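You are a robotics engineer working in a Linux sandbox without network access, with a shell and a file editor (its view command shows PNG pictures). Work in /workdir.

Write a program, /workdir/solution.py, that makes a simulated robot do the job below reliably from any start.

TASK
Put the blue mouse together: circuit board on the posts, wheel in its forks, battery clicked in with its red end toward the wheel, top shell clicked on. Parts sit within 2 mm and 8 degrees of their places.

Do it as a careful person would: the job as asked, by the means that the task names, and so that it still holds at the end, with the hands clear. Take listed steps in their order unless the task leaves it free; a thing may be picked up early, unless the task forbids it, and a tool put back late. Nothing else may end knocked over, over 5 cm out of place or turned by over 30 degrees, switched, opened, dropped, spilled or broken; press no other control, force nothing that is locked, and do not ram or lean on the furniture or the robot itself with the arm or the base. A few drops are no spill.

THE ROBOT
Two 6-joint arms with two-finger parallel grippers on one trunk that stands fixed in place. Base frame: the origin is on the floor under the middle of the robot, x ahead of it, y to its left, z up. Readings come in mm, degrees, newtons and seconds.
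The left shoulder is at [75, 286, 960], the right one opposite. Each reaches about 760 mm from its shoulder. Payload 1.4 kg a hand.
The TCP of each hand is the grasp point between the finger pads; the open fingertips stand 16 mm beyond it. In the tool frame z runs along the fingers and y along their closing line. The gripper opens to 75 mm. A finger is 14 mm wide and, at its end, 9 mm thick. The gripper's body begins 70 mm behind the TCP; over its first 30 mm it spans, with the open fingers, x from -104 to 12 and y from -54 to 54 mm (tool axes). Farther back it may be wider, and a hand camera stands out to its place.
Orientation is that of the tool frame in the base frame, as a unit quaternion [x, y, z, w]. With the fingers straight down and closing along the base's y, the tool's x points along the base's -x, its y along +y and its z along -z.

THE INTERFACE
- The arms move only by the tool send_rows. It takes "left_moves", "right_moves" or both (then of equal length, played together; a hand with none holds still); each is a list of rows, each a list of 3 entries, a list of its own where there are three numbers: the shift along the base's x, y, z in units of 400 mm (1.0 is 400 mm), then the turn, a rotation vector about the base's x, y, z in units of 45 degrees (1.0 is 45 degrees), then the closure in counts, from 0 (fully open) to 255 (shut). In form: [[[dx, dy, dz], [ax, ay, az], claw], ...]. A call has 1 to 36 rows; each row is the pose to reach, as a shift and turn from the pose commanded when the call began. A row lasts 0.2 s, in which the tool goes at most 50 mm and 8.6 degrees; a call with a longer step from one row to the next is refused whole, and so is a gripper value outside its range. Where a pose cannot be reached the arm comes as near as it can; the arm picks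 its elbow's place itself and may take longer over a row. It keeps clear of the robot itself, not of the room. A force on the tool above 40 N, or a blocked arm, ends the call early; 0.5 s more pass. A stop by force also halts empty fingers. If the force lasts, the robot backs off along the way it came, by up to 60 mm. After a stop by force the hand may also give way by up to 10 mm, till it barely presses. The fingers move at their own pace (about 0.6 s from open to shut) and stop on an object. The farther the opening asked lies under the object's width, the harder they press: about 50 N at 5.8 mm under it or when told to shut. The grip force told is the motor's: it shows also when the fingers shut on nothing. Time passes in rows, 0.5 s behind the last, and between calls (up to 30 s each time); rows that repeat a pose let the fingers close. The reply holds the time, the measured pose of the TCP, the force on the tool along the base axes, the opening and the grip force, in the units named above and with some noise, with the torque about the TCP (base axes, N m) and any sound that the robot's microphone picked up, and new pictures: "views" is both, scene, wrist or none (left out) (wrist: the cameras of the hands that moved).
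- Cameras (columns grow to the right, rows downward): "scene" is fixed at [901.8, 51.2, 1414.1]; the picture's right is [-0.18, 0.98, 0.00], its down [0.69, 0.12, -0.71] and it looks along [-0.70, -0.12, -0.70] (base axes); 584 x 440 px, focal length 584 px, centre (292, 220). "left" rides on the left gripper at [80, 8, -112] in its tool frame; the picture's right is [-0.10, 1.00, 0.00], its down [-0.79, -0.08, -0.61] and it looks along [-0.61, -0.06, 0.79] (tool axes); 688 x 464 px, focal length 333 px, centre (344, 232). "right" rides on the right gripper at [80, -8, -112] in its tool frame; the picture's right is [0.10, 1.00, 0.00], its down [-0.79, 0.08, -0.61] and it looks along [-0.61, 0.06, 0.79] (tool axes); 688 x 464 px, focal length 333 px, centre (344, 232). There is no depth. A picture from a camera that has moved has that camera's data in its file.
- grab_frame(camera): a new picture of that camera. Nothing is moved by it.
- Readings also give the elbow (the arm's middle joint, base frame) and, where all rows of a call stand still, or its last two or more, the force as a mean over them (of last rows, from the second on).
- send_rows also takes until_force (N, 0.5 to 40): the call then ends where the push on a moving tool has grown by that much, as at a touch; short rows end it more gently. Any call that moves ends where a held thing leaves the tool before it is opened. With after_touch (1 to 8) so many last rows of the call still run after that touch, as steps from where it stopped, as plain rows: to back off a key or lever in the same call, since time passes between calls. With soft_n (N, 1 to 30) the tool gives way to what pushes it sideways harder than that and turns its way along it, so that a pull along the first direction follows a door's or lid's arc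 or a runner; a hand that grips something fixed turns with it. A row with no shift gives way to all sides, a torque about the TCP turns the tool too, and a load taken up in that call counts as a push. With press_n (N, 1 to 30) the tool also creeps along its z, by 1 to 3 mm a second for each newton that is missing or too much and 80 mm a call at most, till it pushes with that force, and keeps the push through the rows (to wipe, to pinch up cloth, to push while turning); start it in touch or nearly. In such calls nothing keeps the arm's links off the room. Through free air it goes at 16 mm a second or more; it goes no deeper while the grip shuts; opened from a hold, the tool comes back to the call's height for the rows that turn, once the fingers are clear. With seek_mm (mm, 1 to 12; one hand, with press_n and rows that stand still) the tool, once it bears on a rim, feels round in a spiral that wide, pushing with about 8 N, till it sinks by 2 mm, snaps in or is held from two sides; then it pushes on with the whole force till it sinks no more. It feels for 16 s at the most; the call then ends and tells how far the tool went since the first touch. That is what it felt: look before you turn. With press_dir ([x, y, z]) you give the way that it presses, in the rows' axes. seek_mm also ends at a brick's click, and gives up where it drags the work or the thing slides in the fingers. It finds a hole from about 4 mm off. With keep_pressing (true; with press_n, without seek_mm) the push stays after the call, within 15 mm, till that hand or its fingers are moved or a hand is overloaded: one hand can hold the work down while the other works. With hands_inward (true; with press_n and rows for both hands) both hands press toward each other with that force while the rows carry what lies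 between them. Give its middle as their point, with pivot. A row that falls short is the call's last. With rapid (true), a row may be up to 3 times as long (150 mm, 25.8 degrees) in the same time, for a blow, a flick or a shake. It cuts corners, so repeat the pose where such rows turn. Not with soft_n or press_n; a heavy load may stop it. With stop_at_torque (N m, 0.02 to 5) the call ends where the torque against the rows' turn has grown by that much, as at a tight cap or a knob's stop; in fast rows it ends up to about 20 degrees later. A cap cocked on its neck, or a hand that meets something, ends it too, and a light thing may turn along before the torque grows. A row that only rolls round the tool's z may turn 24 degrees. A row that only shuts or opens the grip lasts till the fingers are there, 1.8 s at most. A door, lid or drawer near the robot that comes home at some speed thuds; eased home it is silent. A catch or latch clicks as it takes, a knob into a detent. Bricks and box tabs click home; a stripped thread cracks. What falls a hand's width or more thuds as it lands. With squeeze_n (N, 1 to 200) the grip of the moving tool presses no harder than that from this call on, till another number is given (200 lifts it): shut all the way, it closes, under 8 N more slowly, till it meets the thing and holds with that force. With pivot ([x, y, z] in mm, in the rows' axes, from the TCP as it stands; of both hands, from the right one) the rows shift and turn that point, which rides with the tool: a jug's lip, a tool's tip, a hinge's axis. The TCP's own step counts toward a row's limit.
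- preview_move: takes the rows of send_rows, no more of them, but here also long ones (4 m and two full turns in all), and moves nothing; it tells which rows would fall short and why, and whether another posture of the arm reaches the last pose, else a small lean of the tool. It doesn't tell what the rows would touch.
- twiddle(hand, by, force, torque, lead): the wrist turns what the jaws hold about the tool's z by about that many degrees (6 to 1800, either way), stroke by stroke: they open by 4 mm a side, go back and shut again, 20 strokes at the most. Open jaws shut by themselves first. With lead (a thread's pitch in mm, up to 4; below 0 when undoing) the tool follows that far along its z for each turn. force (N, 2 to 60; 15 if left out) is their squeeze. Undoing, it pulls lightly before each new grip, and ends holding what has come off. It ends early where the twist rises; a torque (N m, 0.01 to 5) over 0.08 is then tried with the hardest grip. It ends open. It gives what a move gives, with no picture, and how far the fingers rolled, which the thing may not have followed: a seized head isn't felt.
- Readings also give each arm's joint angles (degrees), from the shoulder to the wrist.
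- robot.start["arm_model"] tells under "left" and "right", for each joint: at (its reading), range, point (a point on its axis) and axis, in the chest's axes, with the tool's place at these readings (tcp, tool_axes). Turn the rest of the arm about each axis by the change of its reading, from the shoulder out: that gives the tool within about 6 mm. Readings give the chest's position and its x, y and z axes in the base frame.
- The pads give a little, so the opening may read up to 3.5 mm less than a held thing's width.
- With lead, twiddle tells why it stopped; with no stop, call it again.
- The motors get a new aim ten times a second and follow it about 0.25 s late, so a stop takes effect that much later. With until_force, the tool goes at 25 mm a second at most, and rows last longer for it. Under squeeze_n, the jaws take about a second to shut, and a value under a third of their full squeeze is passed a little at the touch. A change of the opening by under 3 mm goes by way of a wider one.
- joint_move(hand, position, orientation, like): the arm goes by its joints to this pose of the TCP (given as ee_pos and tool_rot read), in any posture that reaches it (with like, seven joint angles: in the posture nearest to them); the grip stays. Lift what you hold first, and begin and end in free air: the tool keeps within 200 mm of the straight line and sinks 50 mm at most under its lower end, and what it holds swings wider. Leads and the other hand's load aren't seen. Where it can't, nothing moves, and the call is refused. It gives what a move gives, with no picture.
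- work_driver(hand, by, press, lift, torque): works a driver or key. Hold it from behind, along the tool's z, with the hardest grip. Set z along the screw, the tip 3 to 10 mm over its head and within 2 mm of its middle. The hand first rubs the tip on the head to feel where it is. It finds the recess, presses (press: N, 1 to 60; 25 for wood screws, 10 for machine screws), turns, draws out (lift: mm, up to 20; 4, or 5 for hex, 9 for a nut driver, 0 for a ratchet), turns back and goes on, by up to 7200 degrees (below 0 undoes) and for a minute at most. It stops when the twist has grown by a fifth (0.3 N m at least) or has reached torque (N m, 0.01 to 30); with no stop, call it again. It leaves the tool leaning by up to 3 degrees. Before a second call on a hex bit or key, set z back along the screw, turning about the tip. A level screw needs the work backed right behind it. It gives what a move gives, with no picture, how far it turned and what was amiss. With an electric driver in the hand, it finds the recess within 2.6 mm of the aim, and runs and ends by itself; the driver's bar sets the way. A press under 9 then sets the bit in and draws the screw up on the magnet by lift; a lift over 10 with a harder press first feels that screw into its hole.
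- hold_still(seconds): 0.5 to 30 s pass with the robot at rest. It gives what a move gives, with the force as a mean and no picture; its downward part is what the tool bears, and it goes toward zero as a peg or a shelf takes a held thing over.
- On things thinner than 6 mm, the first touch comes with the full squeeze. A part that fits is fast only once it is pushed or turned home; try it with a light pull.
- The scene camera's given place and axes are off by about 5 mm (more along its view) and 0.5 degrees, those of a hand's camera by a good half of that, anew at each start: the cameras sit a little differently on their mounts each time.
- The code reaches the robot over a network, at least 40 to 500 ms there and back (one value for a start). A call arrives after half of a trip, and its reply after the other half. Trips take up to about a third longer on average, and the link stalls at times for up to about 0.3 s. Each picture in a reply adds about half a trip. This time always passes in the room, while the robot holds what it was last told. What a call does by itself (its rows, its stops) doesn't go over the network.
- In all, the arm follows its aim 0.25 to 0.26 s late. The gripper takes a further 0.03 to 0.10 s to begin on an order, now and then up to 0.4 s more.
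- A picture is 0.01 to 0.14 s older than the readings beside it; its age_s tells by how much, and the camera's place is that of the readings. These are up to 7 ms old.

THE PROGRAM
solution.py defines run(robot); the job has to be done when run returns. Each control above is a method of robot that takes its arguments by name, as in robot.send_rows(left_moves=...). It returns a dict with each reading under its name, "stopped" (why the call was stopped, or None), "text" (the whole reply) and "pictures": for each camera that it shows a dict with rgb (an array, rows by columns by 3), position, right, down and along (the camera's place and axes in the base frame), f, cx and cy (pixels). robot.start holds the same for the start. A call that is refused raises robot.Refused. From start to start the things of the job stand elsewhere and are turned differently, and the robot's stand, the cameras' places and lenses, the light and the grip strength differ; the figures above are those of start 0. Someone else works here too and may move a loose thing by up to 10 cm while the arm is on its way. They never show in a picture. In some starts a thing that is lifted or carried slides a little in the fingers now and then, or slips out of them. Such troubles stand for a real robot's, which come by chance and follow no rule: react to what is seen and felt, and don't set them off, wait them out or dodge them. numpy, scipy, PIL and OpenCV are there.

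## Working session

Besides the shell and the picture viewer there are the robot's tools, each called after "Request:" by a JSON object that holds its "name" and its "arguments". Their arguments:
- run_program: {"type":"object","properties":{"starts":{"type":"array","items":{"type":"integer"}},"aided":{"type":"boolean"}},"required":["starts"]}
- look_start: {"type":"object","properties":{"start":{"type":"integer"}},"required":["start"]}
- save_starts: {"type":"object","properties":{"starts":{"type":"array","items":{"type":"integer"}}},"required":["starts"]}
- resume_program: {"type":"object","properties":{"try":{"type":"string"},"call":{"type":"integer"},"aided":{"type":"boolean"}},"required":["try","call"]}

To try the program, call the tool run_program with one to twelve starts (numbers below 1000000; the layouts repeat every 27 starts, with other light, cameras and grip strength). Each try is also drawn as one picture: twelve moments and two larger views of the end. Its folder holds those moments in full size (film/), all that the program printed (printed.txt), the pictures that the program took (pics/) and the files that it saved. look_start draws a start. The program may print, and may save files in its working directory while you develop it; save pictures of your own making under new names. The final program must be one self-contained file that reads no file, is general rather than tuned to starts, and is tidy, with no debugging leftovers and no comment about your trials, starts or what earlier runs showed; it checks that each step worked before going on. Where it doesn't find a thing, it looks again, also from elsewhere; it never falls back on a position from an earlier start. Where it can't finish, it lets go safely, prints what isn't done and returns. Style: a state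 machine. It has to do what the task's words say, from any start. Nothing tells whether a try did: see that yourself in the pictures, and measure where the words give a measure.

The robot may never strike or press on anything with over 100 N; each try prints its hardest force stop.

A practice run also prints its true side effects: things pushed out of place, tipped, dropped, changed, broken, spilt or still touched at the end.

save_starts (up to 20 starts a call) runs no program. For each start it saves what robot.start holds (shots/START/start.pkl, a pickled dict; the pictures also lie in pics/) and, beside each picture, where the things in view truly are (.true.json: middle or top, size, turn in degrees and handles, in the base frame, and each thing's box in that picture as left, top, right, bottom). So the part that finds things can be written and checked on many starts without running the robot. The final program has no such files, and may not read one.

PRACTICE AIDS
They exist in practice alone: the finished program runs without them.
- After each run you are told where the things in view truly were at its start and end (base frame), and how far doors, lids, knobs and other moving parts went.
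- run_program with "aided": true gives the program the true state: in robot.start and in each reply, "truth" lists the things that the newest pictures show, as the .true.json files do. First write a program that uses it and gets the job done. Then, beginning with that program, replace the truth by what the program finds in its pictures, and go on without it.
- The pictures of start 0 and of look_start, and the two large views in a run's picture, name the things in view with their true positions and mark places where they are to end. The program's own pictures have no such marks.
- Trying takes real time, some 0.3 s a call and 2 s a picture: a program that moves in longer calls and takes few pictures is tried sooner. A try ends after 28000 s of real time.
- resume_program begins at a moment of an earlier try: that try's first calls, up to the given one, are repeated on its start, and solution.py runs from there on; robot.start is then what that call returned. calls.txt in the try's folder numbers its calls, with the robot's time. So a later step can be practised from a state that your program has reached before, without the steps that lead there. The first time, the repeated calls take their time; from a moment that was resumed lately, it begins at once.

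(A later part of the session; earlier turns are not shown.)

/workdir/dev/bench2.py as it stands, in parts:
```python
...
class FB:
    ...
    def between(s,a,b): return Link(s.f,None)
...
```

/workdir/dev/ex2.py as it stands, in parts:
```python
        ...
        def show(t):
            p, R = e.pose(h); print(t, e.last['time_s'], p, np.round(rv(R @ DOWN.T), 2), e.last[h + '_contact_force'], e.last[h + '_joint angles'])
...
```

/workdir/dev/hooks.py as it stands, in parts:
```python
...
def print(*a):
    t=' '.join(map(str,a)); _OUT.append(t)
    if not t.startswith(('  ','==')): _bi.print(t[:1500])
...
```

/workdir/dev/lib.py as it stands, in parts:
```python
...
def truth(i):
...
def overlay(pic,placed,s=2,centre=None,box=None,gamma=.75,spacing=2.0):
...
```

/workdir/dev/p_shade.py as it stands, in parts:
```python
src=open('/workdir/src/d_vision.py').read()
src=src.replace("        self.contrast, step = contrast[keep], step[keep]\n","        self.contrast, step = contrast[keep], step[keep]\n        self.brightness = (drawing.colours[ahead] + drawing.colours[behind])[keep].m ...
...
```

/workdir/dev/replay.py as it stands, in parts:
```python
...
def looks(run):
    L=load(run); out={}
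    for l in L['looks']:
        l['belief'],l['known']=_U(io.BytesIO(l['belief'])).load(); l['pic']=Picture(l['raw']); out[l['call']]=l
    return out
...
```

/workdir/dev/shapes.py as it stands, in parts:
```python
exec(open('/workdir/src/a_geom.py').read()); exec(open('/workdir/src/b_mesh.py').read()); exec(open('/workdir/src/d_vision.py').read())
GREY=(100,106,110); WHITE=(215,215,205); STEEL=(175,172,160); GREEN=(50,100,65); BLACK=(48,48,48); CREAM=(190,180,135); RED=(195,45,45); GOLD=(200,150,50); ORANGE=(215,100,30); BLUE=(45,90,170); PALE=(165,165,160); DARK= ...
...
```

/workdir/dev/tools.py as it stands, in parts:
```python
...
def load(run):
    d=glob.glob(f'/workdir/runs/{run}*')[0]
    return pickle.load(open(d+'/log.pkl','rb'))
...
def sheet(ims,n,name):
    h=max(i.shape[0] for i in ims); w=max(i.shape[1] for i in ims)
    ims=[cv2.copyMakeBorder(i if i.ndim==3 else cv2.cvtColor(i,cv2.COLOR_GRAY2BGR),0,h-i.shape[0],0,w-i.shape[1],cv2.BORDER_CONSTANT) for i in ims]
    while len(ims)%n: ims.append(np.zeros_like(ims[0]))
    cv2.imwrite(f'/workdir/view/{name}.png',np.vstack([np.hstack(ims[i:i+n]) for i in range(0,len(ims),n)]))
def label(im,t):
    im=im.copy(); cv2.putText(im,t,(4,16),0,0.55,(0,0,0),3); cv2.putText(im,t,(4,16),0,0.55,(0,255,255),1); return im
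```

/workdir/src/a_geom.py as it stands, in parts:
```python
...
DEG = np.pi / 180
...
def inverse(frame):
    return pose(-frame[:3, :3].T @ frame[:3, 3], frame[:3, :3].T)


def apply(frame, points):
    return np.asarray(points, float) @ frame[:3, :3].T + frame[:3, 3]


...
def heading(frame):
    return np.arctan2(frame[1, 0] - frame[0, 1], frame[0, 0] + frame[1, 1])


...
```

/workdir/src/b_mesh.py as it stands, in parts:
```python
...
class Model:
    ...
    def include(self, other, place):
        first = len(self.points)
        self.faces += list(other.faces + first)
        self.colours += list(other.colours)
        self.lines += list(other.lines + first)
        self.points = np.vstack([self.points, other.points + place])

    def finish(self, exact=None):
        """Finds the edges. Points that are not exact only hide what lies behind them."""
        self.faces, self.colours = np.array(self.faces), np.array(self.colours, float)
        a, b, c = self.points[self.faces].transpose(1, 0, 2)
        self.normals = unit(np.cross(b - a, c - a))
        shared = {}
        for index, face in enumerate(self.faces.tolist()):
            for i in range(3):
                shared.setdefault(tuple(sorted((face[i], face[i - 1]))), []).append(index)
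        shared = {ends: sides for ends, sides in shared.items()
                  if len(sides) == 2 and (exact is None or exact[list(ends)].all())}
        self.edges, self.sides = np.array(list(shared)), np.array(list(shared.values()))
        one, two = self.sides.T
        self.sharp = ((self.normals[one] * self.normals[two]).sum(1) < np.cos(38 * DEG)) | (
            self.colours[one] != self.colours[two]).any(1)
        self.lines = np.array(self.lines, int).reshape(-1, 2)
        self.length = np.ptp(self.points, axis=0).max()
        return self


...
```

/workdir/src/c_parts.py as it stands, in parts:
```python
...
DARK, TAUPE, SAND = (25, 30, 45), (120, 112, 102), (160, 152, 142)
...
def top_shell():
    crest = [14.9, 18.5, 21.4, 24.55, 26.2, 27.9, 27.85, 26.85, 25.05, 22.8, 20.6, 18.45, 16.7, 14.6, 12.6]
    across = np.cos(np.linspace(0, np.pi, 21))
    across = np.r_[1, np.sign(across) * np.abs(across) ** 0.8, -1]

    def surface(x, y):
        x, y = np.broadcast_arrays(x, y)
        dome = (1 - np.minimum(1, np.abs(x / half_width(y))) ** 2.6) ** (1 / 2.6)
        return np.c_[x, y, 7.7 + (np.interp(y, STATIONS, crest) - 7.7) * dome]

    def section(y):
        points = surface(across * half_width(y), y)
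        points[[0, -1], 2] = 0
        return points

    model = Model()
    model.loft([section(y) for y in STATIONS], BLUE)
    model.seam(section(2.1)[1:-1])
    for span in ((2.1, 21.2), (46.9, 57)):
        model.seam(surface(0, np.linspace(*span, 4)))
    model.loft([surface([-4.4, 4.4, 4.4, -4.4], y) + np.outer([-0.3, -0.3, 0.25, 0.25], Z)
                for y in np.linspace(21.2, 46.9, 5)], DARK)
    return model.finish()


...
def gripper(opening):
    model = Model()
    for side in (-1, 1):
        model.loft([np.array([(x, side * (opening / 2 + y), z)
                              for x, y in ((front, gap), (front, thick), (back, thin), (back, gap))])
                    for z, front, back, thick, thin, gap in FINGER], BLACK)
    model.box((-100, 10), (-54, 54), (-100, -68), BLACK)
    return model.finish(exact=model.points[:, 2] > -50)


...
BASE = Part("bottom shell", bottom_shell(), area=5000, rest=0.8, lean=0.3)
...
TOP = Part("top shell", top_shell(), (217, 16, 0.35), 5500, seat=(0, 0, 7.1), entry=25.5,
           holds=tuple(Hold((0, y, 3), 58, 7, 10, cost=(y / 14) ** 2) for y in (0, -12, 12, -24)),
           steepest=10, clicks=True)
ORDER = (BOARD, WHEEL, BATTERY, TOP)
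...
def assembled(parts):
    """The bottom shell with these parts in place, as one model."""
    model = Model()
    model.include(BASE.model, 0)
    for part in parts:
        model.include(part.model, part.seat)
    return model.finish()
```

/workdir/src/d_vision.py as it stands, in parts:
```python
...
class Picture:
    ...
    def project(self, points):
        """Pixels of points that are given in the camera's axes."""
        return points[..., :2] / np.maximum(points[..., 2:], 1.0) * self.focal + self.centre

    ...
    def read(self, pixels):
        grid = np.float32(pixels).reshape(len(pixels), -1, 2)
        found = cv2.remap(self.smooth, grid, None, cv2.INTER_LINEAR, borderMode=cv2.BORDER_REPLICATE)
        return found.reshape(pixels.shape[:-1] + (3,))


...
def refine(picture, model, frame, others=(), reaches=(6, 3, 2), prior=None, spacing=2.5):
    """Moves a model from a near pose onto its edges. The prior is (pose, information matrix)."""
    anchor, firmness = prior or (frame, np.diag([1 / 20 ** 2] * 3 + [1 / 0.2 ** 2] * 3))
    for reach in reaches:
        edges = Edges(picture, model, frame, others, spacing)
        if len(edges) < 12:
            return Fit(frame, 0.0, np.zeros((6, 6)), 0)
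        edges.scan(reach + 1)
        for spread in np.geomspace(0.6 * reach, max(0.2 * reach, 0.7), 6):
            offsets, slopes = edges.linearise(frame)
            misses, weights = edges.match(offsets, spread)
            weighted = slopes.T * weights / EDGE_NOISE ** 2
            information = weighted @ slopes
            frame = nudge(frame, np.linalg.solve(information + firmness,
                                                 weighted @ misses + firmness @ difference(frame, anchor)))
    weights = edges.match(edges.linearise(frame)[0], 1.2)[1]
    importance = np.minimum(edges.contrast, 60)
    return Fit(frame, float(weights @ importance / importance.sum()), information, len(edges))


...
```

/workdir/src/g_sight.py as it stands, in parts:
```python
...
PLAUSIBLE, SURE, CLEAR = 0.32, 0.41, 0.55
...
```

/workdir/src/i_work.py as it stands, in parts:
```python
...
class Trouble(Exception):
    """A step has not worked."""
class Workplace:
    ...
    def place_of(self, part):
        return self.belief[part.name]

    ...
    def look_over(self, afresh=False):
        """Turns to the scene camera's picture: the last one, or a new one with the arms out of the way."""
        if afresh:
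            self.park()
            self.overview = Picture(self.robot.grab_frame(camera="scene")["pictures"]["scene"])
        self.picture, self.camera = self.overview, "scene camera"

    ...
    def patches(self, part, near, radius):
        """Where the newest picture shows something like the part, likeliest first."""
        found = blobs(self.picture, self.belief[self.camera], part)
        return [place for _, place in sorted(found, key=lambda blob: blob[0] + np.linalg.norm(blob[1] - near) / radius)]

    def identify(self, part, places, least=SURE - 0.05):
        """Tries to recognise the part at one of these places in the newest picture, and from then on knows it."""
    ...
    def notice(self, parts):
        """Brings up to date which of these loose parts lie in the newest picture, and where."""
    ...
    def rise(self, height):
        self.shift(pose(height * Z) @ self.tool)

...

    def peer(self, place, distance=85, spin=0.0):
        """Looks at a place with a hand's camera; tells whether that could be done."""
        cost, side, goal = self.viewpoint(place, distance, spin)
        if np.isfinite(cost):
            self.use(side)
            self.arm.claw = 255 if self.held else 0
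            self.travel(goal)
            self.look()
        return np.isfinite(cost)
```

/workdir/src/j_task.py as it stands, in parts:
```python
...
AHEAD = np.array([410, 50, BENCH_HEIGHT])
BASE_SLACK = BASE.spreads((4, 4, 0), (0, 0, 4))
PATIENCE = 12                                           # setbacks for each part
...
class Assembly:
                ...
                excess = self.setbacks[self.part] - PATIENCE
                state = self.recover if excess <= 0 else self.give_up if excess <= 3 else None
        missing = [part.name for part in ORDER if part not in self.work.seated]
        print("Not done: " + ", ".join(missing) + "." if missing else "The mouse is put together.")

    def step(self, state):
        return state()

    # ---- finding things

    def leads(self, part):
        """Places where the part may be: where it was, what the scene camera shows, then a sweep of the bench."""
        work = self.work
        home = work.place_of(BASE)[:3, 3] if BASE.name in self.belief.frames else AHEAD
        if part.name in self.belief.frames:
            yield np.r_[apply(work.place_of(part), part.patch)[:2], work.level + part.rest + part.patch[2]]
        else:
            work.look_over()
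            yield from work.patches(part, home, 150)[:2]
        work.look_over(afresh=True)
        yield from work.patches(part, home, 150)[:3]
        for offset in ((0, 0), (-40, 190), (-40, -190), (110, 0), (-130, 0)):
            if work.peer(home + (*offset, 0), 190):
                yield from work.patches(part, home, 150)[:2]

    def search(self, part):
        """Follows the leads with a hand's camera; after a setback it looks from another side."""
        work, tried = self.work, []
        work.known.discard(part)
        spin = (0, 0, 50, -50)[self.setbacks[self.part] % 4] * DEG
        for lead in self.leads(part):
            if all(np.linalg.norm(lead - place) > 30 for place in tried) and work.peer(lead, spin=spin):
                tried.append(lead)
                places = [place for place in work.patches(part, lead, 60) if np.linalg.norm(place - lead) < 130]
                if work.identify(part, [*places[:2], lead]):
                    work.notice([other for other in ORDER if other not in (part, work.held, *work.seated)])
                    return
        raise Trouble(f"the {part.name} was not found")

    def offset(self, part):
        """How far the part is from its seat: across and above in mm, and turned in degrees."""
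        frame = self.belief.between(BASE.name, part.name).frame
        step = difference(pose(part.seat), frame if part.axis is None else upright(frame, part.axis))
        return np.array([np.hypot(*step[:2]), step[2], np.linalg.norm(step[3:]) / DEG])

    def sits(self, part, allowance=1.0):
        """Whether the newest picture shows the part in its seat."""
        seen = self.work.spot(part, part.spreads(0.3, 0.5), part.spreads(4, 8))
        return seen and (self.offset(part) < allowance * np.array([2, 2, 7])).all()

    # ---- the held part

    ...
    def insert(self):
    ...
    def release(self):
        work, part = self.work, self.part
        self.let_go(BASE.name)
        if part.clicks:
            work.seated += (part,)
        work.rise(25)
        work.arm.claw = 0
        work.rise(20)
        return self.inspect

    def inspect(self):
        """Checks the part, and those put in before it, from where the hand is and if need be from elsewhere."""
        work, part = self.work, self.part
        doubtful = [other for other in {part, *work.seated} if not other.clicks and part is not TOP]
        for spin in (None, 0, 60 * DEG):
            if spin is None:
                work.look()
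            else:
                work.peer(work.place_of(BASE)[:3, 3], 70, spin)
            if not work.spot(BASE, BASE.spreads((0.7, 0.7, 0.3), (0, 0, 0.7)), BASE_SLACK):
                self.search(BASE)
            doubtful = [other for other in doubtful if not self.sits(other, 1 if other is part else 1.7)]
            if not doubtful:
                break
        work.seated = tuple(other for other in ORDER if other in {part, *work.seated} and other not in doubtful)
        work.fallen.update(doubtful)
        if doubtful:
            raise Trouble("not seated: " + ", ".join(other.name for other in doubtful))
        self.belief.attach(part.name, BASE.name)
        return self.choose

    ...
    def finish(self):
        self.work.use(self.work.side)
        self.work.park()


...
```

```bash
cd /workdir && cat dev/hooks.py dev/replay.py dev/lib.py dev/tools.py dev/build.sh; ls runs
```

```text
# ================= development hooks
import pickle as _pk, time as _tm, os as _os, traceback as _tb, re as _re
np.set_printoptions(precision=1, suppress=True, linewidth=170)
RESUME = None
import builtins as _bi
_OUT=[]
def print(*a):
    t=' '.join(map(str,a)); _OUT.append(t)
    if not t.startswith(('  ','==')): _bi.print(t[:1500])
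VERBOSE = 1
class _Spy:
    def __init__(s, robot): s._r=robot; s.start=robot.start; s.Refused=robot.Refused; s.calls=0; s.log=[]; s.t=0; s.truth=None
    def __getstate__(s): return dict(calls=s.calls,t=s.t)
    def __setstate__(s,d): s.__dict__.update(d)
    def __getattr__(s, name):
        if name.startswith('_'): raise AttributeError(name)
        def call(**k):
            s.calls+=1; r=getattr(s._r,name)(**k); s.t=r.get('time_s',s.t); s.last=r
            if r.get('truth'): s.truth=r['truth']
            s.log.append((s.calls,name,k,{a:b for a,b in r.items() if a!='pictures'}))
            extra=[l for l in r['text'].split('\n') if l.strip() and not _re.match(r'(time_s|left_|right_|chest|left joints allow|right joints allow)',l) and name!='grab_frame']
            if extra: print('      #%d'%s.calls,' / '.join(extra)[:400])
            return r
        return call
_D=dict(views=[],looks=[],cur=None,n=0)
def _overlay(pic,model,frame,others,txt,ok):
    c=pic.project(apply(frame,(model.points.min(0)+model.points.max(0))/2)); s=float(np.clip(230/(model.length*pic.focal/max(frame[2,3],50)),1.2,4)); box=np.array([330,280])
    lo=c-box/2/s; im0=(255*(pic.rgb[:,:,::-1]/255.)**.75).astype(np.uint8)
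    im=cv2.warpAffine(im0,np.array([[s,0,-lo[0]*s],[0,s,-lo[1]*s]]),(330,280),flags=cv2.INTER_CUBIC)
    e=Edges(pic,model,frame,others,spacing=2.5)
    if len(e):
        e.scan(3); w=e.match(np.zeros(len(e)),1.2)[1]
        for u,ww in zip((e.pixels-lo)*s,w): cv2.circle(im,tuple(np.round(u*8).astype(int)),6,(0,255,0) if ww>0.2 else (0,0,255),-1,cv2.LINE_AA,3)
    cv2.putText(im,txt,(3,14),0,0.45,(0,0,0),3); cv2.putText(im,txt,(3,14),0,0.45,(0,255,255) if ok else (0,0,255),1)
    _D['views'].append(im)
def _wrap(cls,name):
    def deco(f):
        old=getattr(cls,name); setattr(cls,name,lambda self,*a,**k: f(old,self,*a,**k))
    return deco
_S=[]
@_wrap(Sighting,'__init__')
def _(old,s,*a,**k): old(s,*a,**k); s.taken=False; _S.append(s)
@_wrap(Sighting,'accept')
def _(old,s): old(s); s.taken=True
def _say(s): return '%s%.2f s%.1f d%.1f n%d'%('*' if s.taken else '',s.score,s.surprise,np.linalg.norm(s.fit.frame[:3,3]-s.guess[:3,3]),s.fit.count)
@_wrap(Workplace,'look')
def _(old,w,*a,**k):
    _S.clear(); old(w,*a,**k); _D['n']=w.robot.calls
    raw=w.robot.last['pictures'][w.camera.split()[0]]
    _D['looks'].append(dict(call=w.robot.calls,state=_D['cur'],camera=w.camera,raw=raw,belief=_pk.dumps((w.belief,[p.name for p in w.known])),seated=[p.name for p in w.seated]))
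    if VERBOSE: print('    look #%d %s'%(w.robot.calls,w.camera),*['fingers '+_say(s) for s in _S])
@_wrap(Workplace,'spot')
def _(old,w,part,*a,**k):
    _S.clear(); t=_tm.process_time(); ok=old(w,part,*a,**k)
    s=next((s for s in _S if s.taken),None) or max(_S,key=lambda s:s.score)
    rel=difference(pose(part.seat),w.belief.between(BASE.name,part.name).frame)*[1,1,1,57.3,57.3,57.3] if part.seat and BASE in w.known else w.place_of(part)[:3,3]
    if VERBOSE: print('      %-13s'%part.name,'ok ' if ok else 'NO ',' | '.join(map(_say,_S)),rel,'%.1fs'%(_tm.process_time()-t))
    _overlay(w.picture,s.model,s.fit.frame,s.others,'#%d %s %s'%(_D['n'],_D['cur'],_say(s)),ok)
    return ok
_recognise=recognise
def recognise(picture,camera,part,model,place,lean,others=()):
    t=_tm.process_time(); f=_recognise(picture,camera,part,model,place,lean,others)
    if VERBOSE: print('      recognise',part.name,place,'%.2f n%d'%(f.score,f.count),(camera@f.frame)[:3,3],'%.1fs'%(_tm.process_time()-t))
    _overlay(picture,model,f.frame,others,'#%d recog %.2f'%(_D['n'],f.score),f.score>SURE)
    return f
@_wrap(Workplace,'shift')
def _(old,w,goal,*a,**k):
    before=w.tool; m=w.miss(goal); r=old(w,goal,*a,**k); a=w.arm
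    if VERBOSE: print('    shift #%d'%w.robot.calls,'asked',m,'went',apply(w.tool,FINGERTIP)-apply(before,FINGERTIP),'twist %.1f'%(np.linalg.norm(difference(w.tool,goal)[3:])/DEG),'lead',a.lead(),'F',a.force,'op',a.opening)
    return r
@_wrap(Arm,'exert')
def _(old,a,f,p):
    before=a.forward(a.joints)[0]; r=old(a,f,p)
    if VERBOSE: print('    exert #%d %.0f'%(a.robot.calls,np.linalg.norm(f)),'went',apply(a.forward(a.joints)[0],FINGERTIP)-apply(before,FINGERTIP),'lead',a.lead(),'F',a.force,'op',a.opening,'gap %.1f'%-_D['m'].work.miss(_D['m'].tool_for(0))[2] if _D['m'].work.held and _D['m'].tries<len(NUDGES) else '')
    return r
@_wrap(Workplace,'travel')
def _(old,w,goal,*a,**k):
    r=old(w,goal,*a,**k); a=w.arm
    if VERBOSE: print('    travel #%d'%w.robot.calls,w.side,goal[:3,3],'miss',w.miss(goal),'q',np.round(a.joints/DEG),'F',a.force)
    return r
@_wrap(Workplace,'grip')
def _(old,w,o,*a,**k):
    r=old(w,o,*a,**k)
    if VERBOSE: print('    grip #%d %.1f ->'%(w.robot.calls,o),w.arm.opening,w.robot.last[w.side+'_grasp_force'],'F',w.arm.force)
    return r
class _P(_pk.Pickler):
    def persistent_id(s,o):
        if isinstance(o,Part): return 'part:'+o.name
        if isinstance(o,_Spy): return 'spy'
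        if isinstance(o,Picture): return 'none'
        if isinstance(o,type) and globals().get(o.__name__) is o: return 'cls:'+o.__name__
class _U(_pk.Unpickler):
    def persistent_load(s,k):
        if k=='spy': return s.spy
        if k=='none': return None
        if k.startswith('cls:'): return globals()[k[4:]]
        return next(p for p in globals().values() if isinstance(p,Part) and 'part:'+p.name==k)
def _dump(o):
    import io; b=io.BytesIO(); _P(b).dump(o); return b.getvalue()
class _Pk:
    dumps=staticmethod(_dump); dump=staticmethod(_pk.dump); load=staticmethod(_pk.load)
_pk=_Pk
_CK={}
@_wrap(Assembly,'step')
def _(old,m,state):
    spy=m.work.robot; _D['cur']=state.__name__; _D['m']=m
    print('== %s %s  #%d t=%.0f cpu=%.0f'%(state.__name__,m.part.name if m.part else '',spy.calls,spy.t,_tm.process_time()-_D['t0']),
          *([(m.grasp.side,m.grasp.hold.point,m.grasp.hold.across,m.grasp.facing,m.grasp.pitch,m.grasp.lean,'stopover' if m.stopover is not None else '')] if state.__name__=='reach' else []))
    return old(m,state)
def run(robot):
    import io
    spy=_Spy(robot); _D.update(views=[],looks=[],t0=_tm.process_time()); _CK.clear()
    try:
        Assembly(spy).run()
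    except Exception: print(_tb.format_exc())
    print('END calls %d t=%.0f cpu=%.0f'%(spy.calls,spy.t,_tm.process_time()-_D['t0']))
    open('detail.txt','w').write('\n'.join(_OUT)+'\n'); _OUT.clear()
    _pk.dump(dict(looks=_D['looks'],log=spy.log,start=robot.start),open('log.pkl','wb'))
    v=_D['views']
    for k in range(0,len(v),20):
        ims=v[k:k+20]; ims+=[np.zeros_like(ims[0])]*(-len(ims)%5)
        cv2.imwrite('fits%d.jpg'%(k//20),np.vstack([np.hstack(ims[i:i+5]) for i in range(0,len(ims),5)]),[1,88])
from lib import *
import io
class _Spy: pass
class _U(pickle.Unpickler):
    def persistent_load(s,k):
        if k in('spy','none'): return None
        if k.startswith('cls:'): return globals()[k[4:]]
        return next(p for p in PART.values() if 'part:'+p.name==k)
def looks(run):
    L=load(run); out={}
    for l in L['looks']:
        l['belief'],l['known']=_U(io.BytesIO(l['belief'])).load(); l['pic']=Picture(l['raw']); out[l['call']]=l
    return out
def d6(a,b): return difference(a,b)*[1,1,1,57.3,57.3,57.3]
import glob as _g
for _f in sorted(_g.glob('/workdir/src/[a-z]_*.py')): exec(compile(open(_f).read(),_f,'exec'))
from tools import *
np.set_printoptions(precision=2,suppress=True,linewidth=170)
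class Fake:
    def __init__(s,start): s.start=start
def shot(i): return pickle.load(open(f'/workdir/shots/{i}/start.pkl','rb'))
import json
NAMES={'mouse circuit board':'board','orange scroll wheel':'wheel','mouse battery':'battery','blue top shell':'top','mouse bottom shell':'base','shallow service tray':'tray'}
def truth(i):
    th={}
    for c in ('left','right','scene'):
        for t in json.load(open(f'/workdir/shots/{i}/pics/000_{c}.true.json'))['things']:
            if t['name'] in NAMES: th[NAMES[t['name']]]=t
    w=th['wheel']; B=pose(w['centre'],turn(w['yaw']*DEG*Z))@pose([70,-35,-13])
    out=dict(base=B,wheel=B@pose([-70,35,13]),battery=B@pose([72,0,7]),top=B@pose([135,0,0]),tub=B@pose([-62,188,-4]))
    if 'top' in th: out['top']=pose(np.array(th['top']['centre'])-[0,0,14],turn(th['top']['yaw']*DEG*Z))
    b=th['board']; out['board']=pose(b['centre'],turn(b['yaw']*DEG*Z))@pose([0,0,-9]); out['tilt']=b['tilt']
    return out
def overlay(pic,placed,s=2,centre=None,box=None,gamma=.75,spacing=2.0):
    im0=(255*(pic.rgb[:,:,::-1]/255.)**gamma).astype(np.uint8)
    if centre is None: lo=np.array([0.,0]); size=pic.size*s
    else: lo=np.asarray(centre)-np.array(box)/2/s; size=np.array(box)
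    im=cv2.warpAffine(im0,np.array([[s,0,-lo[0]*s],[0,s,-lo[1]*s]]),tuple(int(v) for v in size),flags=cv2.INTER_CUBIC)
    for k,(m,f) in enumerate(placed):
        e=Edges(pic,m,f,placed[:k]+placed[k+1:],spacing=spacing)
        if not len(e): continue
        e.scan(3); w=e.match(np.zeros(len(e)),1.2)[1]
        for u,ww in zip((e.pixels-lo)*s,w): cv2.circle(im,tuple(np.round(u*8).astype(int)),6,(0,255,0) if ww>0.2 else (0,0,255),-1,cv2.LINE_AA,3)
    return im
PART=dict(base=BASE,board=BOARD,wheel=WHEEL,battery=BATTERY,top=TOP)
import pickle, numpy as np, cv2, glob
def load(run):
    d=glob.glob(f'/workdir/runs/{run}*')[0]
    return pickle.load(open(d+'/log.pkl','rb'))
def pics(log):
    out=[]
    for l in log:
        for c,p in l['rep'].get('pictures',{}).items():
            out.append((l['tag'],c,p))
    return out
def bgr(p): return np.ascontiguousarray(p['rgb'][:,:,::-1])
def proj(p,X):
    X=np.atleast_2d(X)-p['position']
    z=X@p['along']
    return np.stack([p['cx']+p['f']*(X@p['right'])/z,p['cy']+p['f']*(X@p['down'])/z],1)
def crop(im,c,w,h,s,interp=cv2.INTER_CUBIC):
    M=np.array([[s,0,-(c[0]-w/2)*s],[0,s,-(c[1]-h/2)*s]],float)
    return cv2.warpAffine(im,M,(int(w*s),int(h*s)),flags=interp)
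def sheet(ims,n,name):
    h=max(i.shape[0] for i in ims); w=max(i.shape[1] for i in ims)
    ims=[cv2.copyMakeBorder(i if i.ndim==3 else cv2.cvtColor(i,cv2.COLOR_GRAY2BGR),0,h-i.shape[0],0,w-i.shape[1],cv2.BORDER_CONSTANT) for i in ims]
    while len(ims)%n: ims.append(np.zeros_like(ims[0]))
    cv2.imwrite(f'/workdir/view/{name}.png',np.vstack([np.hstack(ims[i:i+n]) for i in range(0,len(ims),n)]))
def label(im,t):
    im=im.copy(); cv2.putText(im,t,(4,16),0,0.55,(0,0,0),3); cv2.putText(im,t,(4,16),0,0.55,(0,255,255),1); return im
#!/bin/bash
# build.sh [dev [extra python lines]]
cd /workdir
if [ "$1" = dev ]; then cat src/[a-z]_*.py dev/hooks.py > solution.py; shift; for l in "$@"; do echo "$l" >> solution.py; done
else cat src/[a-z]_*.py > solution.py; fi
python3 -c "import ast;ast.parse(open('solution.py').read())" && wc -l solution.py
003_start7
004_start0
005_start11
006_start24
007_start5
008_start8
009_start8
010_start24
011_start24
012_start24
013_start15
014_start21
015_start21
016_start15
017_start15
017_start21
018_start3
019_start3
```

```bash
cd /workdir && ls runs/019_start3 && grep -v "^    shift" runs/019*/detail.txt | sed 's/  */ /g' | cut -c1-150 | sed -n '/== find top/,$p' | head -70
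```

```text
calls.txt
detail.txt
film
film.png
fits0.jpg
fits1.jpg
fits2.jpg
fits3.jpg
fits4.jpg
fits5.jpg
log.pkl
pics
printed.txt
solution.py
== find top shell #128 t=227 cpu=46
 travel #129 left [250. 310. 980.] miss [-1.5 1.1 1.3] q [ -2. -6. 111. 74. 88. -3.] F [ 0.8 -0.2 0.5]
 travel #130 right [500.2 -60.5 877.6] miss [-2.2 0.1 -3.2] q [28. 46. 63. 51. 90. -0.] F [0.9 0.3 0.7]
 look #131 right camera fingers 0.39 s1.6 d4.4 n256
 recognise top shell [530.2 -48.8 778. ] 0.49 n253 [543.6 -37. 766.8] 0.5s
 recognise top shell [531.8 -43.3 783.2] 0.49 n253 [543.6 -37. 766.9] 0.5s
 top shell ok *0.49 s0.7 d3.7 n253 [139. 11.6 -7.7 1.6 0.3 1.5] 0.3s
== plan top shell #131 t=240 cpu=48
== reach top shell #131 t=240 cpu=49 ('right', (0, 0, 3), 0, -1, -20, 0, '')
 grip #132 65.0 -> 64.7 0.1 F [-2.6 -1.7 -0.5]
 travel #133 right [536. -44.9 838.5] miss [ 0. -0.8 -3.1] q [ 27. 58. 51. 50. 83. -17.] F [-3.1 -1.3 -0.2]
 look #134 right camera fingers *0.62 s1.8 d5.0 n255
 top shell ok *0.43 s0.9 d1.4 n289 | 0.43 s0.3 d1.4 n281 [139.8 13. -7.7 1.2 0.1 0.7] 0.4s
 look #138 right camera fingers *0.64 s0.7 d0.0 n255
 top shell ok *0.36 s1.5 d1.6 n363 | 0.36 s0.4 d1.8 n362 [140.5 9.8 -7.8 0.4 -0.2 0.9] 0.5s
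 look #141 right camera fingers *0.60 s0.6 d0.2 n258
 top shell ok *0.33 s0.9 d0.7 n372 | 0.33 s0.2 d0.8 n369 [141.1 9.2 -7.7 0.1 -0.4 1. ] 0.5s
== pick top shell #141 t=257 cpu=51
 grip #142 0.0 -> 56.8 52.5 F [1.3 1. 1.1]
 look #144 right camera
 top shell ok *0.39 s0.5 d0.4 n352 | 0.39 s0.1 d0.4 n353 [139.7 5.6 15.9 -0.6 -0.2 1.2] 0.7s
== carry top shell #144 t=262 cpu=52
 travel #145 right [483. -7.2 849. ] miss [0.8 0.3 4. ] q [ 34. 51. 62. 46. 85. -10.] F [2.8 2.1 0.1]
 look #146 right camera
 top shell ok *0.37 s0.8 d0.4 n353 | 0.37 s0.1 d0.5 n353 [75.5 -1.1 48.6 -0.8 0.3 0.4] 0.7s
 bottom shell ok *0.50 s1.6 d9.1 n1116 | 0.50 s1.2 d9.0 n1097 [438.2 54.6 769.4] 2.0s
 travel #147 right [433.1 48.9 840.2] miss [2.4 2.1 5.2] q [42. 51. 65. 43. 87. -2.] F [ 2. 1.6 -0.3]
== align top shell #147 t=270 cpu=55
 look #151 right camera
 top shell NO 0.29 s1.0 d0.1 n354 | 0.28 s0.3 d0.8 n370 [ 0.7 0.3 42.1 -0.4 0.2 0.2] 0.6s
 bottom shell ok *0.40 s1.5 d1.8 n355 [437.7 54.2 769.4] 0.4s
 look #154 right camera
 top shell NO 0.28 s0.9 d0.3 n355 | 0.28 s0.2 d0.7 n382 [ 0.1 -0.6 28.6 -0.1 0.1 0.1] 0.6s
 bottom shell ok *0.42 s2.1 d1.3 n369 [437.5 54.4 769.6] 0.4s
== insert top shell #158 t=286 cpu=57
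 #172 heard: snap
 exert #174 0 went [-0. 0.2 0.8] lead [ 0. -0.2 -0.8] F [ 1.1 1.3 -0.3] op 56.5 gap 1.7
== release top shell #174 t=310 cpu=58
 grip #175 65.0 -> 64.4 0.1 F [1.2 0.9 0.3]
== inspect top shell #177 t=315 cpu=58
 look #178 right camera fingers *0.64 s1.1 d0.5 n257
 bottom shell NO 0.30 s2.0 d1.8 n462 | 0.30 s1.1 d1.8 n460 [437.5 54.4 769.6] 1.6s
 travel #179 right [411.2 29.7 871.3] miss [-0.7 1.6 -0.4] q [42. 42. 72. 44. 88. -1.] F [ 0.2 -0.2 -0.1]
 look #180 right camera fingers *0.59 s0.8 d0.4 n257
 recognise bottom shell [437.5 54.4 777. ] 0.35 n408 [437.8 52.8 769.5] 1.5s
 travel #181 right [ 250. -310. 980.] miss [-2.1 0.1 -0.4] q [ -3. -7. 110. 75. 88. -3.] F [1.6 0.1 1. ]
 travel #183 left [476.7 112.7 871.5] miss [ 0.8 0.5 -1.4] q [25. 46. 65. 57. 88. -0.] F [ 2. -0.4 0. ]
 look #184 left camera fingers 0.53 s0.4 d0.1 n264
 recognise bottom shell [494.2 104.9 772.3] 0.16 n554 [458.8 73.8 765.9] 1.7s
 travel #185 left [615.2 175.2 859. ] miss [-0.9 0.6 -2.2] q [13. 56. 53. 39. 89. -0.] F [-1.3 0.4 -0.1]
 look #186 left camera fingers 0.36 s0.4 d0.1 n263
 recognise bottom shell [665.8 163.8 772.3] 0.12 n415 [674.8 144.4 773.7] 1.8s
 travel #187 left [300.9 -16.8 873.3] miss [-1.9 -0.6 3.4] q [53. 43. 72. 64. 88. -0.] F [ 1.8 -2.3 -0.5]
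 look #188 left camera fingers *0.84 s0.3 d0.0 n265
 recognise bottom shell [259.3 -14.1 772.3] 0.23 n398 [264.4 -4.8 770.4] 1.8s
 recognise bottom shell [301.9 -18.1 772.3] 0.18 n484 [286.9 -27.6 769.4] 1.7s
 travel #189 left [406.2 74.8 972.2] miss [ 0.7 -1.6 4.2] q [33. 34. 63. 71. 89. -0.] F [ 0.4 -0.1 -0.9]
 look #190 left camera fingers 0.45 s0.2 d0.0 n264
 travel #191 left [250. 310. 980.] miss [-1.6 0.9 0.1] q [ -2. -7. 111. 74. 89. -2.] F [ 1. -0.2 0.7]
 travel #192 right [ 453.8 -233.5 873.3] miss [ 0.9 1.1 -3.3] q [ 9. 42. 71. 65. 88. -1.] F [-2.6 -0.7 0.1]
 look #193 right camera fingers 0.41 s0.9 d0.4 n257
 recognise bottom shell [ 437.1 -232.9 772.3] 0.11 n458 [ 465.9 -247.3 780.6] 2.3s
 recognise bottom shell [ 455.4 -233.3 772.3] 0.15 n438 [ 460.5 -204.1 765.8] 2.2s
 travel #194 right [ 481.6 -138.9 871.5] miss [-0.4 2.2 -2. ] q [20. 45. 66. 57. 88. -1.] F [-2.9 -1. -0.1]
 look #195 right camera fingers 0.41 s0.6 d0.2 n258
 recognise bottom shell [ 459.7 -189.4 772.3] 0.15 n143 [ 442.9 -201.4 761.8] 2.3s
 recognise bottom shell [ 499.5 -132.1 772.3] 0.04 n481 [ 528.2 -150.9 778.4] 1.8s
 travel #196 right [ 250. -310. 980.] miss [ 0.3 -0.6 -0.4] q [ -3. -7. 111. 75. 88. -3.] F [1.2 0.3 0.4]
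 travel #197 left [360.6 250.5 972.2] miss [ 2.7 0.2 -0.1] q [10. 8. 97. 63. 88. -0.] F [-2. 0.5 -1. ]
 look #198 left camera fingers *0.62 s0.3 d0.0 n265
```

```bash
cd /workdir/dev && cat > t10.py <<'EOF'
from replay import *
L=looks('019')
ims=[]
for c in (131,134,141,144,146,154):
    l=L[c]; b=l['belief']; pic=l['pic']
    nxt=[k for k in L if k>c][0]
    if c==131: continue
    fr=b.between(l['camera'],TOP.name).frame
    f=refine(pic,TOP.model,fr,[(gripper(60),b.between(l['camera'],'right').frame)])
    cen=pic.project(apply(f.frame,TOP.centre))
    ims.append(label(overlay(pic,[(TOP.model,f.frame)],2,cen,(560,560)),'%d %.2f'%(c,f.score)))
    if c==141: ims.append(overlay(pic,[],2,cen,(560,560)))
sheet(ims,3,'a')
EOF
python3 t10.py
```

```text
(no output)
```

View /workdir/view/a.png

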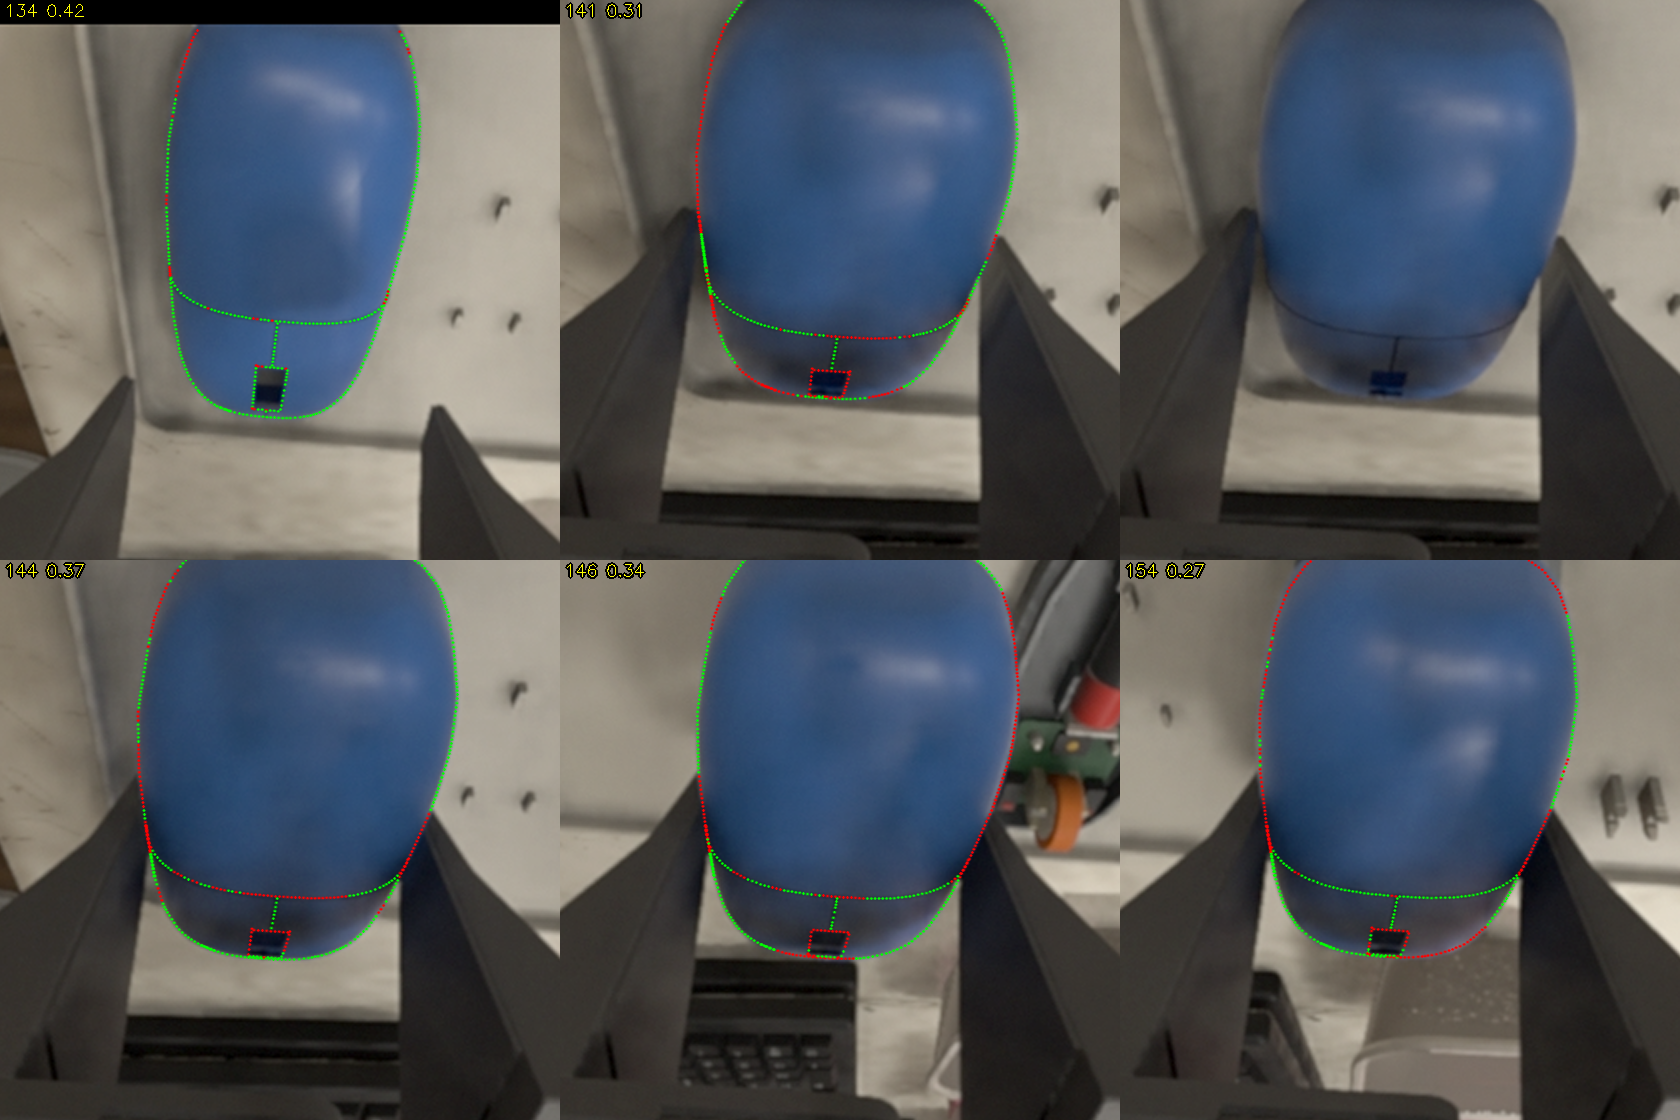

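```bash
cd /workdir/dev && cat > t11.py <<'EOF'
from lib import *
import collections
D=collections.defaultdict(list)
for i in range(27):
    T=truth(i); B=inverse(T['base']); th={}
    for c in ('left','right','scene'):
        for t in json.load(open(f'/workdir/shots/{i}/pics/000_{c}.true.json'))['things']: th[t['name']]=t
    for n,t in th.items():
        c=t.get('centre') or t.get('top')
        D[n].append((i,np.round(apply(B,c)),t.get('size'),round(t.get('yaw',0)-heading(T['base'])/DEG)))
for n,v in D.items():
    P=np.array([x[1] for x in v]); print(n,len(v),'min',P.min(0),'max',P.max(0),v[0][2],sorted(set(x[3] for x in v))[:8])
print(np.round([truth(i)['base'][:2,3] for i in range(27)]).tolist())
print([(x[0],x[1].tolist(),x[3]) for x in D['mouse circuit board']])
EOF
python3 t11.py
python3 - <<'EOF'
import sys; sys.path.insert(0,'/workdir/dev')
from tools import *
ims=[label(cv2.imread(f'/workdir/shots/{i}/pics/000_scene.png'),str(i)) for i in (1,2,10,26,7,14)]
sheet(ims,3,'a')
EOF
```

```text
mouse circuit board 27 min [-215. -108.    5.] max [139. 102.  16.] [35.0, 36.0, 18.0] [-124, -121, -110, -98, -93, -44, -24, -23]
orange scroll wheel 27 min [-70.  35.  13.] max [-70.  35.  13.] [17.0, 24.0, 24.0] [0]
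mouse battery 27 min [71. -0.  7.] max [72. -0.  7.] [14.0, 50.0, 14.0] [0]
blue top shell 27 min [134. -15.  14.] max [146.  -0.  14.] [58.0, 116.0, 28.0] [0, 6, 168]
mouse bottom shell 22 min [-1. -1.  8.] max [ 1. -0.  8.] [58.0, 116.0, 16.0] [0]
shallow service tray 21 min [ 4. -0.  6.] max [ 5. -0.  6.] [350.0, 160.0, 20.0] [0]
yellow screwdriver 23 min [-279.  131.    2.] max [-278.  132.    2.] [123.0, 13.0, 11.0] [174]
8 mm case screw 26 min [-96. 153.   3.] max [-51. 222.   9.] [8.0, 7.0, 11.0] [-149, -90, -63, -30, -5, 100, 152, 198]
6 mm case screw 27 min [-110.  149.    3.] max [-66. 217.   8.] [8.0, 7.0, 9.0] [-132, -100, -78, -38, 12, 47, 81, 93]
green screwdriver 9 min [-392.  233.    7.] max [-392.  233.    7.] [228.0, 26.0, 23.0] [88]
smartphone 13 min [-236.  203.    0.] max [-236.  203.    0.] [144.0, 68.0, 8.0] [-10]
screw tub 17 min [-63. 187.  23.] max [-62. 188.  23.] [135.0, 112.0, 55.0] [0]
bench drawer 6 min [ -65.   40. -103.] max [ -65.   40. -103.] None [45]
memory stick 4 min [-143.  324.   59.] max [-102.  326.   63.] [4.0, 133.0, 30.0] [-85, 96]
eraser 4 min [-298.  268.    0.] max [-298.  268.    0.] [21.0, 34.0, 9.0] [2]
wired mouse 3 min [-248.  321.   15.] max [-248.  321.   15.] [60.0, 110.0, 39.0] [-12]
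[[375.0, -21.0], [481.0, -56.0], [446.0, 121.0], [446.0, 50.0], [446.0, 121.0], [340.0, 15.0], [446.0, -21.0], [380.0, 250.0], [411.0, 15.0], [411.0, 15.0], [446.0, 121.0], [380.0, 250.0], [446.0, -21.0], [446.0, -21.0], [481.0, -56.0], [375.0, 50.0], [411.0, 15.0], [411.0, 85.0], [481.0, 85.0], [340.0, 15.0], [411.0, 15.0], [446.0, 50.0], [481.0, 156.0], [481.0, -56.0], [375.0, -21.0], [411.0, 15.0], [481.0, -56.0]]
[(0, [139.0, 100.0, 12.0], 157), (1, [-123.0, 92.0, 13.0], -110), (2, [-51.0, 102.0, 11.0], 107), (3, [-113.0, -89.0, 14.0], 178), (4, [-172.0, -97.0, 11.0], 69), (5, [-197.0, 48.0, 5.0], 133), (6, [-114.0, -101.0, 11.0], 162), (7, [69.0, 86.0, 15.0], 55), (8, [37.0, -106.0, 5.0], 9), (9, [60.0, -106.0, 5.0], 213), (10, [-22.0, -99.0, 11.0], -5), (11, [-124.0, 19.0, 13.0], 27), (12, [71.0, -108.0, 5.0], -44), (13, [-98.0, -91.0, 13.0], 83), (14, [-192.0, 0.0, 12.0], 143), (15, [-73.0, -54.0, 13.0], -23), (16, [-81.0, -61.0, 14.0], 72), (17, [-177.0, 70.0, 15.0], 22), (18, [-76.0, -72.0, 16.0], -98), (19, [-183.0, 28.0, 12.0], -93), (20, [-151.0, 53.0, 14.0], -124), (21, [-211.0, -44.0, 5.0], -20), (22, [-122.0, 43.0, 9.0], 71), (23, [-215.0, -17.0, 5.0], -121), (24, [-195.0, 23.0, 5.0], 16), (25, [-131.0, -61.0, 14.0], -24), (26, [-179.0, 17.0, 13.0], 185)]
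```

View /workdir/view/a.png

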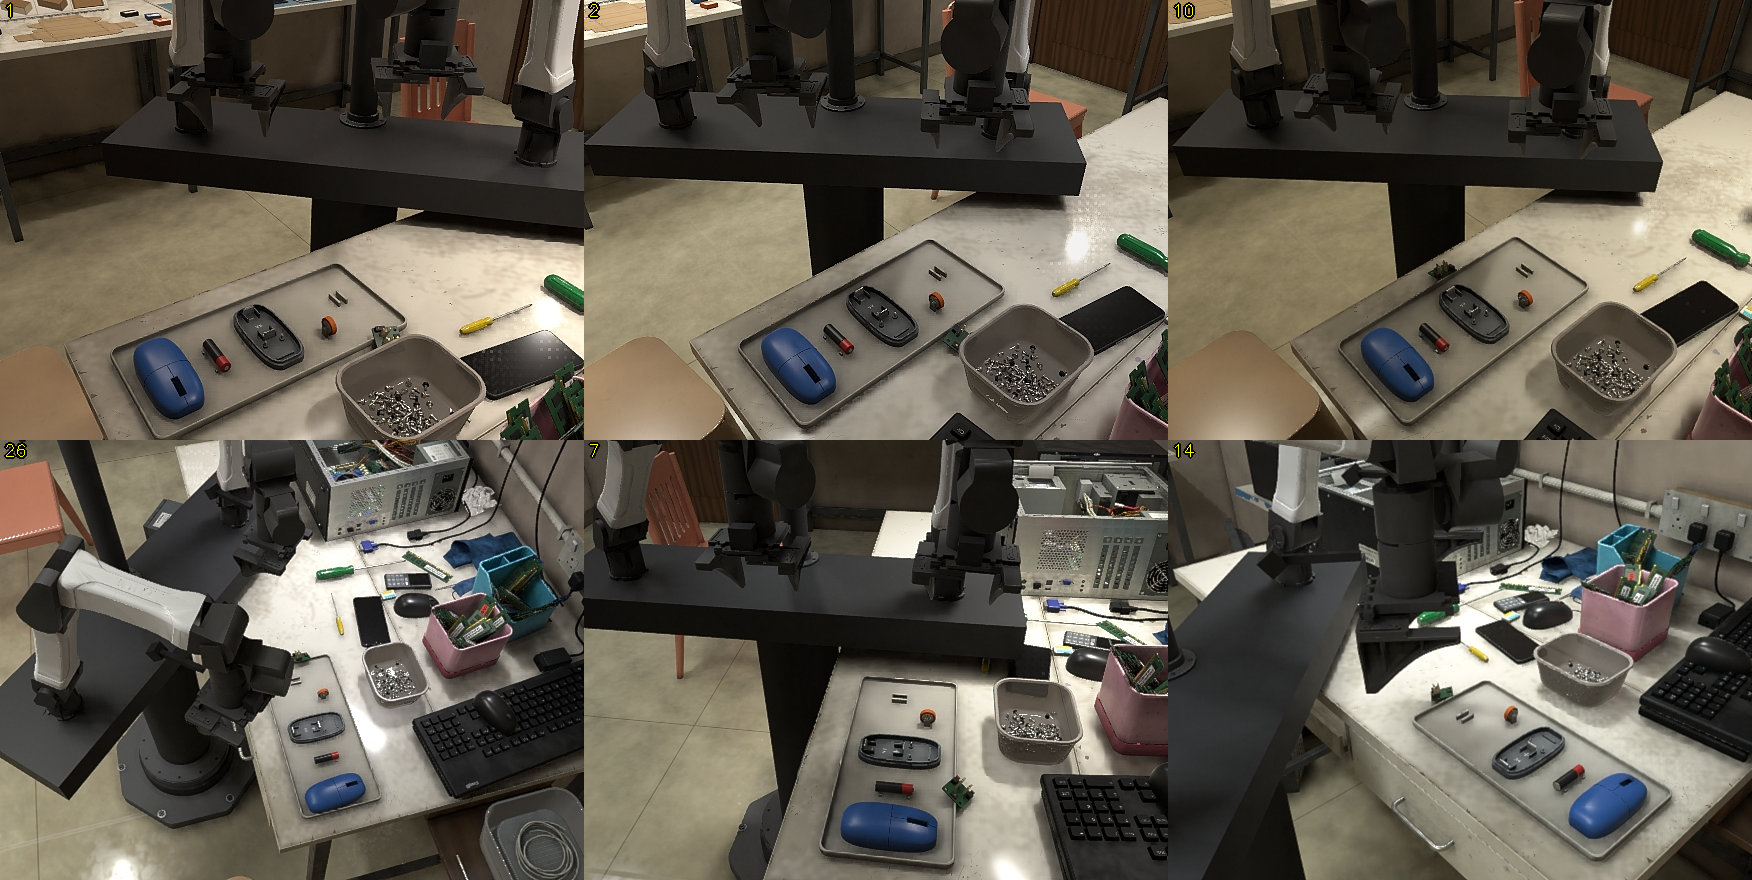

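```bash
cd /workdir && python3 - <<'EOF'
import re
def sub(f,a,b,n=1):
    s=open(f).read(); assert s.count(a)>=1,(f,a); open(f,'w').write(s.replace(a,b) if n==0 else s.replace(a,b,n))
sub('src/b_mesh.py','''    def finish(self, exact=None):
        """Finds the edges. Points that are not exact only hide what lies behind them."""
        self.faces, self.colours = np.array(self.faces), np.array(self.colours, float)''','''    def finish(self, clarity=1.0, exact=None):
        """Finds the edges; clarity is how well they show. Points that are not exact only hide what lies behind."""
        self.faces, self.colours, self.clarity = np.array(self.faces), np.array(self.colours, float), clarity''')
sub('src/d_vision.py','float(weights @ importance / importance.sum())','float(weights @ importance / importance.sum()) / model.clarity')
sub('src/c_parts.py','''                for y in np.linspace(21.2, 46.9, 5)], DARK)
    return model.finish()''','''                for y in np.linspace(21.2, 46.9, 5)], DARK)
    return model.finish(clarity=0.75)''')
sub('src/c_parts.py','''        model.include(part.model, part.seat)
    return model.finish()''','''        model.include(part.model, part.seat)
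    return model.finish(clarity=0.88 if parts else 1)''')
sub('src/c_parts.py','return model.finish(exact=model.points[:, 2] > -50)','return model.finish(clarity=0.9, exact=model.points[:, 2] > -50)')
sub('src/j_task.py','''        work.look_over(afresh=True)
        yield from work.patches(part, home, 150)[:3]
        for offset in ((0, 0), (-40, 190), (-40, -190), (110, 0), (-130, 0)):
            if work.peer(home + (*offset, 0), 190):
                yield from work.patches(part, home, 150)[:2]

    def search(self, part):
        """Follows the leads with a hand's camera; after a setback it looks from another side."""
        work, tried = self.work, []
        work.known.discard(part)
        spin = (0, 0, 50, -50)[self.setbacks[self.part] % 4] * DEG
        for lead in self.leads(part):
            if all(np.linalg.norm(lead - place) > 30 for place in tried) and work.peer(lead, spin=spin):
                tried.append(lead)
                places = [place for place in work.patches(part, lead, 60) if np.linalg.norm(place - lead) < 130]
                if work.identify(part, [*places[:2], lead]):
                    work.notice([other for other in ORDER if other not in (part, work.held, *work.seated)])
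                    return
        raise Trouble(f"the {part.name} was not found")
''','''        work.look_over(afresh=True)
        yield from work.patches(part, home, 150)[:3]
        for offset in ((0, 0), (-60, 170), (0, -170), (-150, 0), (110, 0)):
            if work.peer(home + (*offset, 0), FAR):
                yield from work.patches(part, home, 150)[:2]

    def examine(self, part, lead, distance, least=SURE - 0.05):
        """Looks for the part at a place; after a setback it does so from another side."""
        work = self.work
        work.known.discard(part)
        if not work.peer(lead, distance, (0, 0, 50, -50)[self.setbacks[self.part] % 4] * DEG):
            return False
        places = [place for place in work.patches(part, lead, 60) if np.linalg.norm(place - lead) < 130]
        return work.identify(part, [*places[:2], lead], least)

    def search(self, part):
        """Follows the leads. Away from the mouse tall things may stand, so there the hand first stays high."""
        work, tried = self.work, []
        for lead in self.leads(part):
            away = np.linalg.norm(lead - self.home)
            if away > 380 or any(np.linalg.norm(lead - place) < 30 for place in tried):
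                continue
            tried.append(lead)
            if away > 235 or BASE.name not in self.belief.frames:
                if not self.examine(part, lead, FAR, PLAUSIBLE):
                    continue
                lead = apply(work.place_of(part), part.patch)
            if self.examine(part, lead, NEAR):
                work.notice([other for other in ORDER if other not in (part, work.held, *work.seated)])
                return
        raise Trouble(f"the {part.name} was not found")
''')
sub('src/j_task.py','''        work = self.work
        home = work.place_of(BASE)[:3, 3] if BASE.name in self.belief.frames else AHEAD
''','''        work, home = self.work, self.home
''')
sub('src/j_task.py','''    # ---- finding things
''','''    # ---- finding things

    @property
    def home(self):
        return self.work.place_of(BASE)[:3, 3] if BASE.name in self.belief.frames else AHEAD
''')
sub('src/j_task.py','''BASE_SLACK =''','''NEAR, FAR = 85, 170                                     # from the fingertips to what is looked at
BASE_SLACK =''')
sub('src/i_work.py','def peer(self, place, distance=85, spin=0.0):','def peer(self, place, distance, spin=0.0):')
sub('src/j_task.py','''        work.rise(20)
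        return self.inspect
''','''        work.rise(20)
        return self.choose if part is TOP else self.inspect
''')
sub('src/j_task.py','''if not other.clicks and part is not TOP]''','''if not other.clicks]''')
EOF
grep -n "tries" src/j_task.py
```

```text
19:        self.failed, self.tries = [], 0
101:        return self.work.place_of(BASE) @ pose(np.add(self.part.seat, (*NUDGES[self.tries], gap)))
157:        self.source, self.stopover, self.tries = work.place_of(part), None, 0
211:            self.tries = len(NUDGES)
238:            self.tries = len(NUDGES)
323:        self.tries += 1
324:        if self.tries >= len(NUDGES):
325:            self.tries = 0
```

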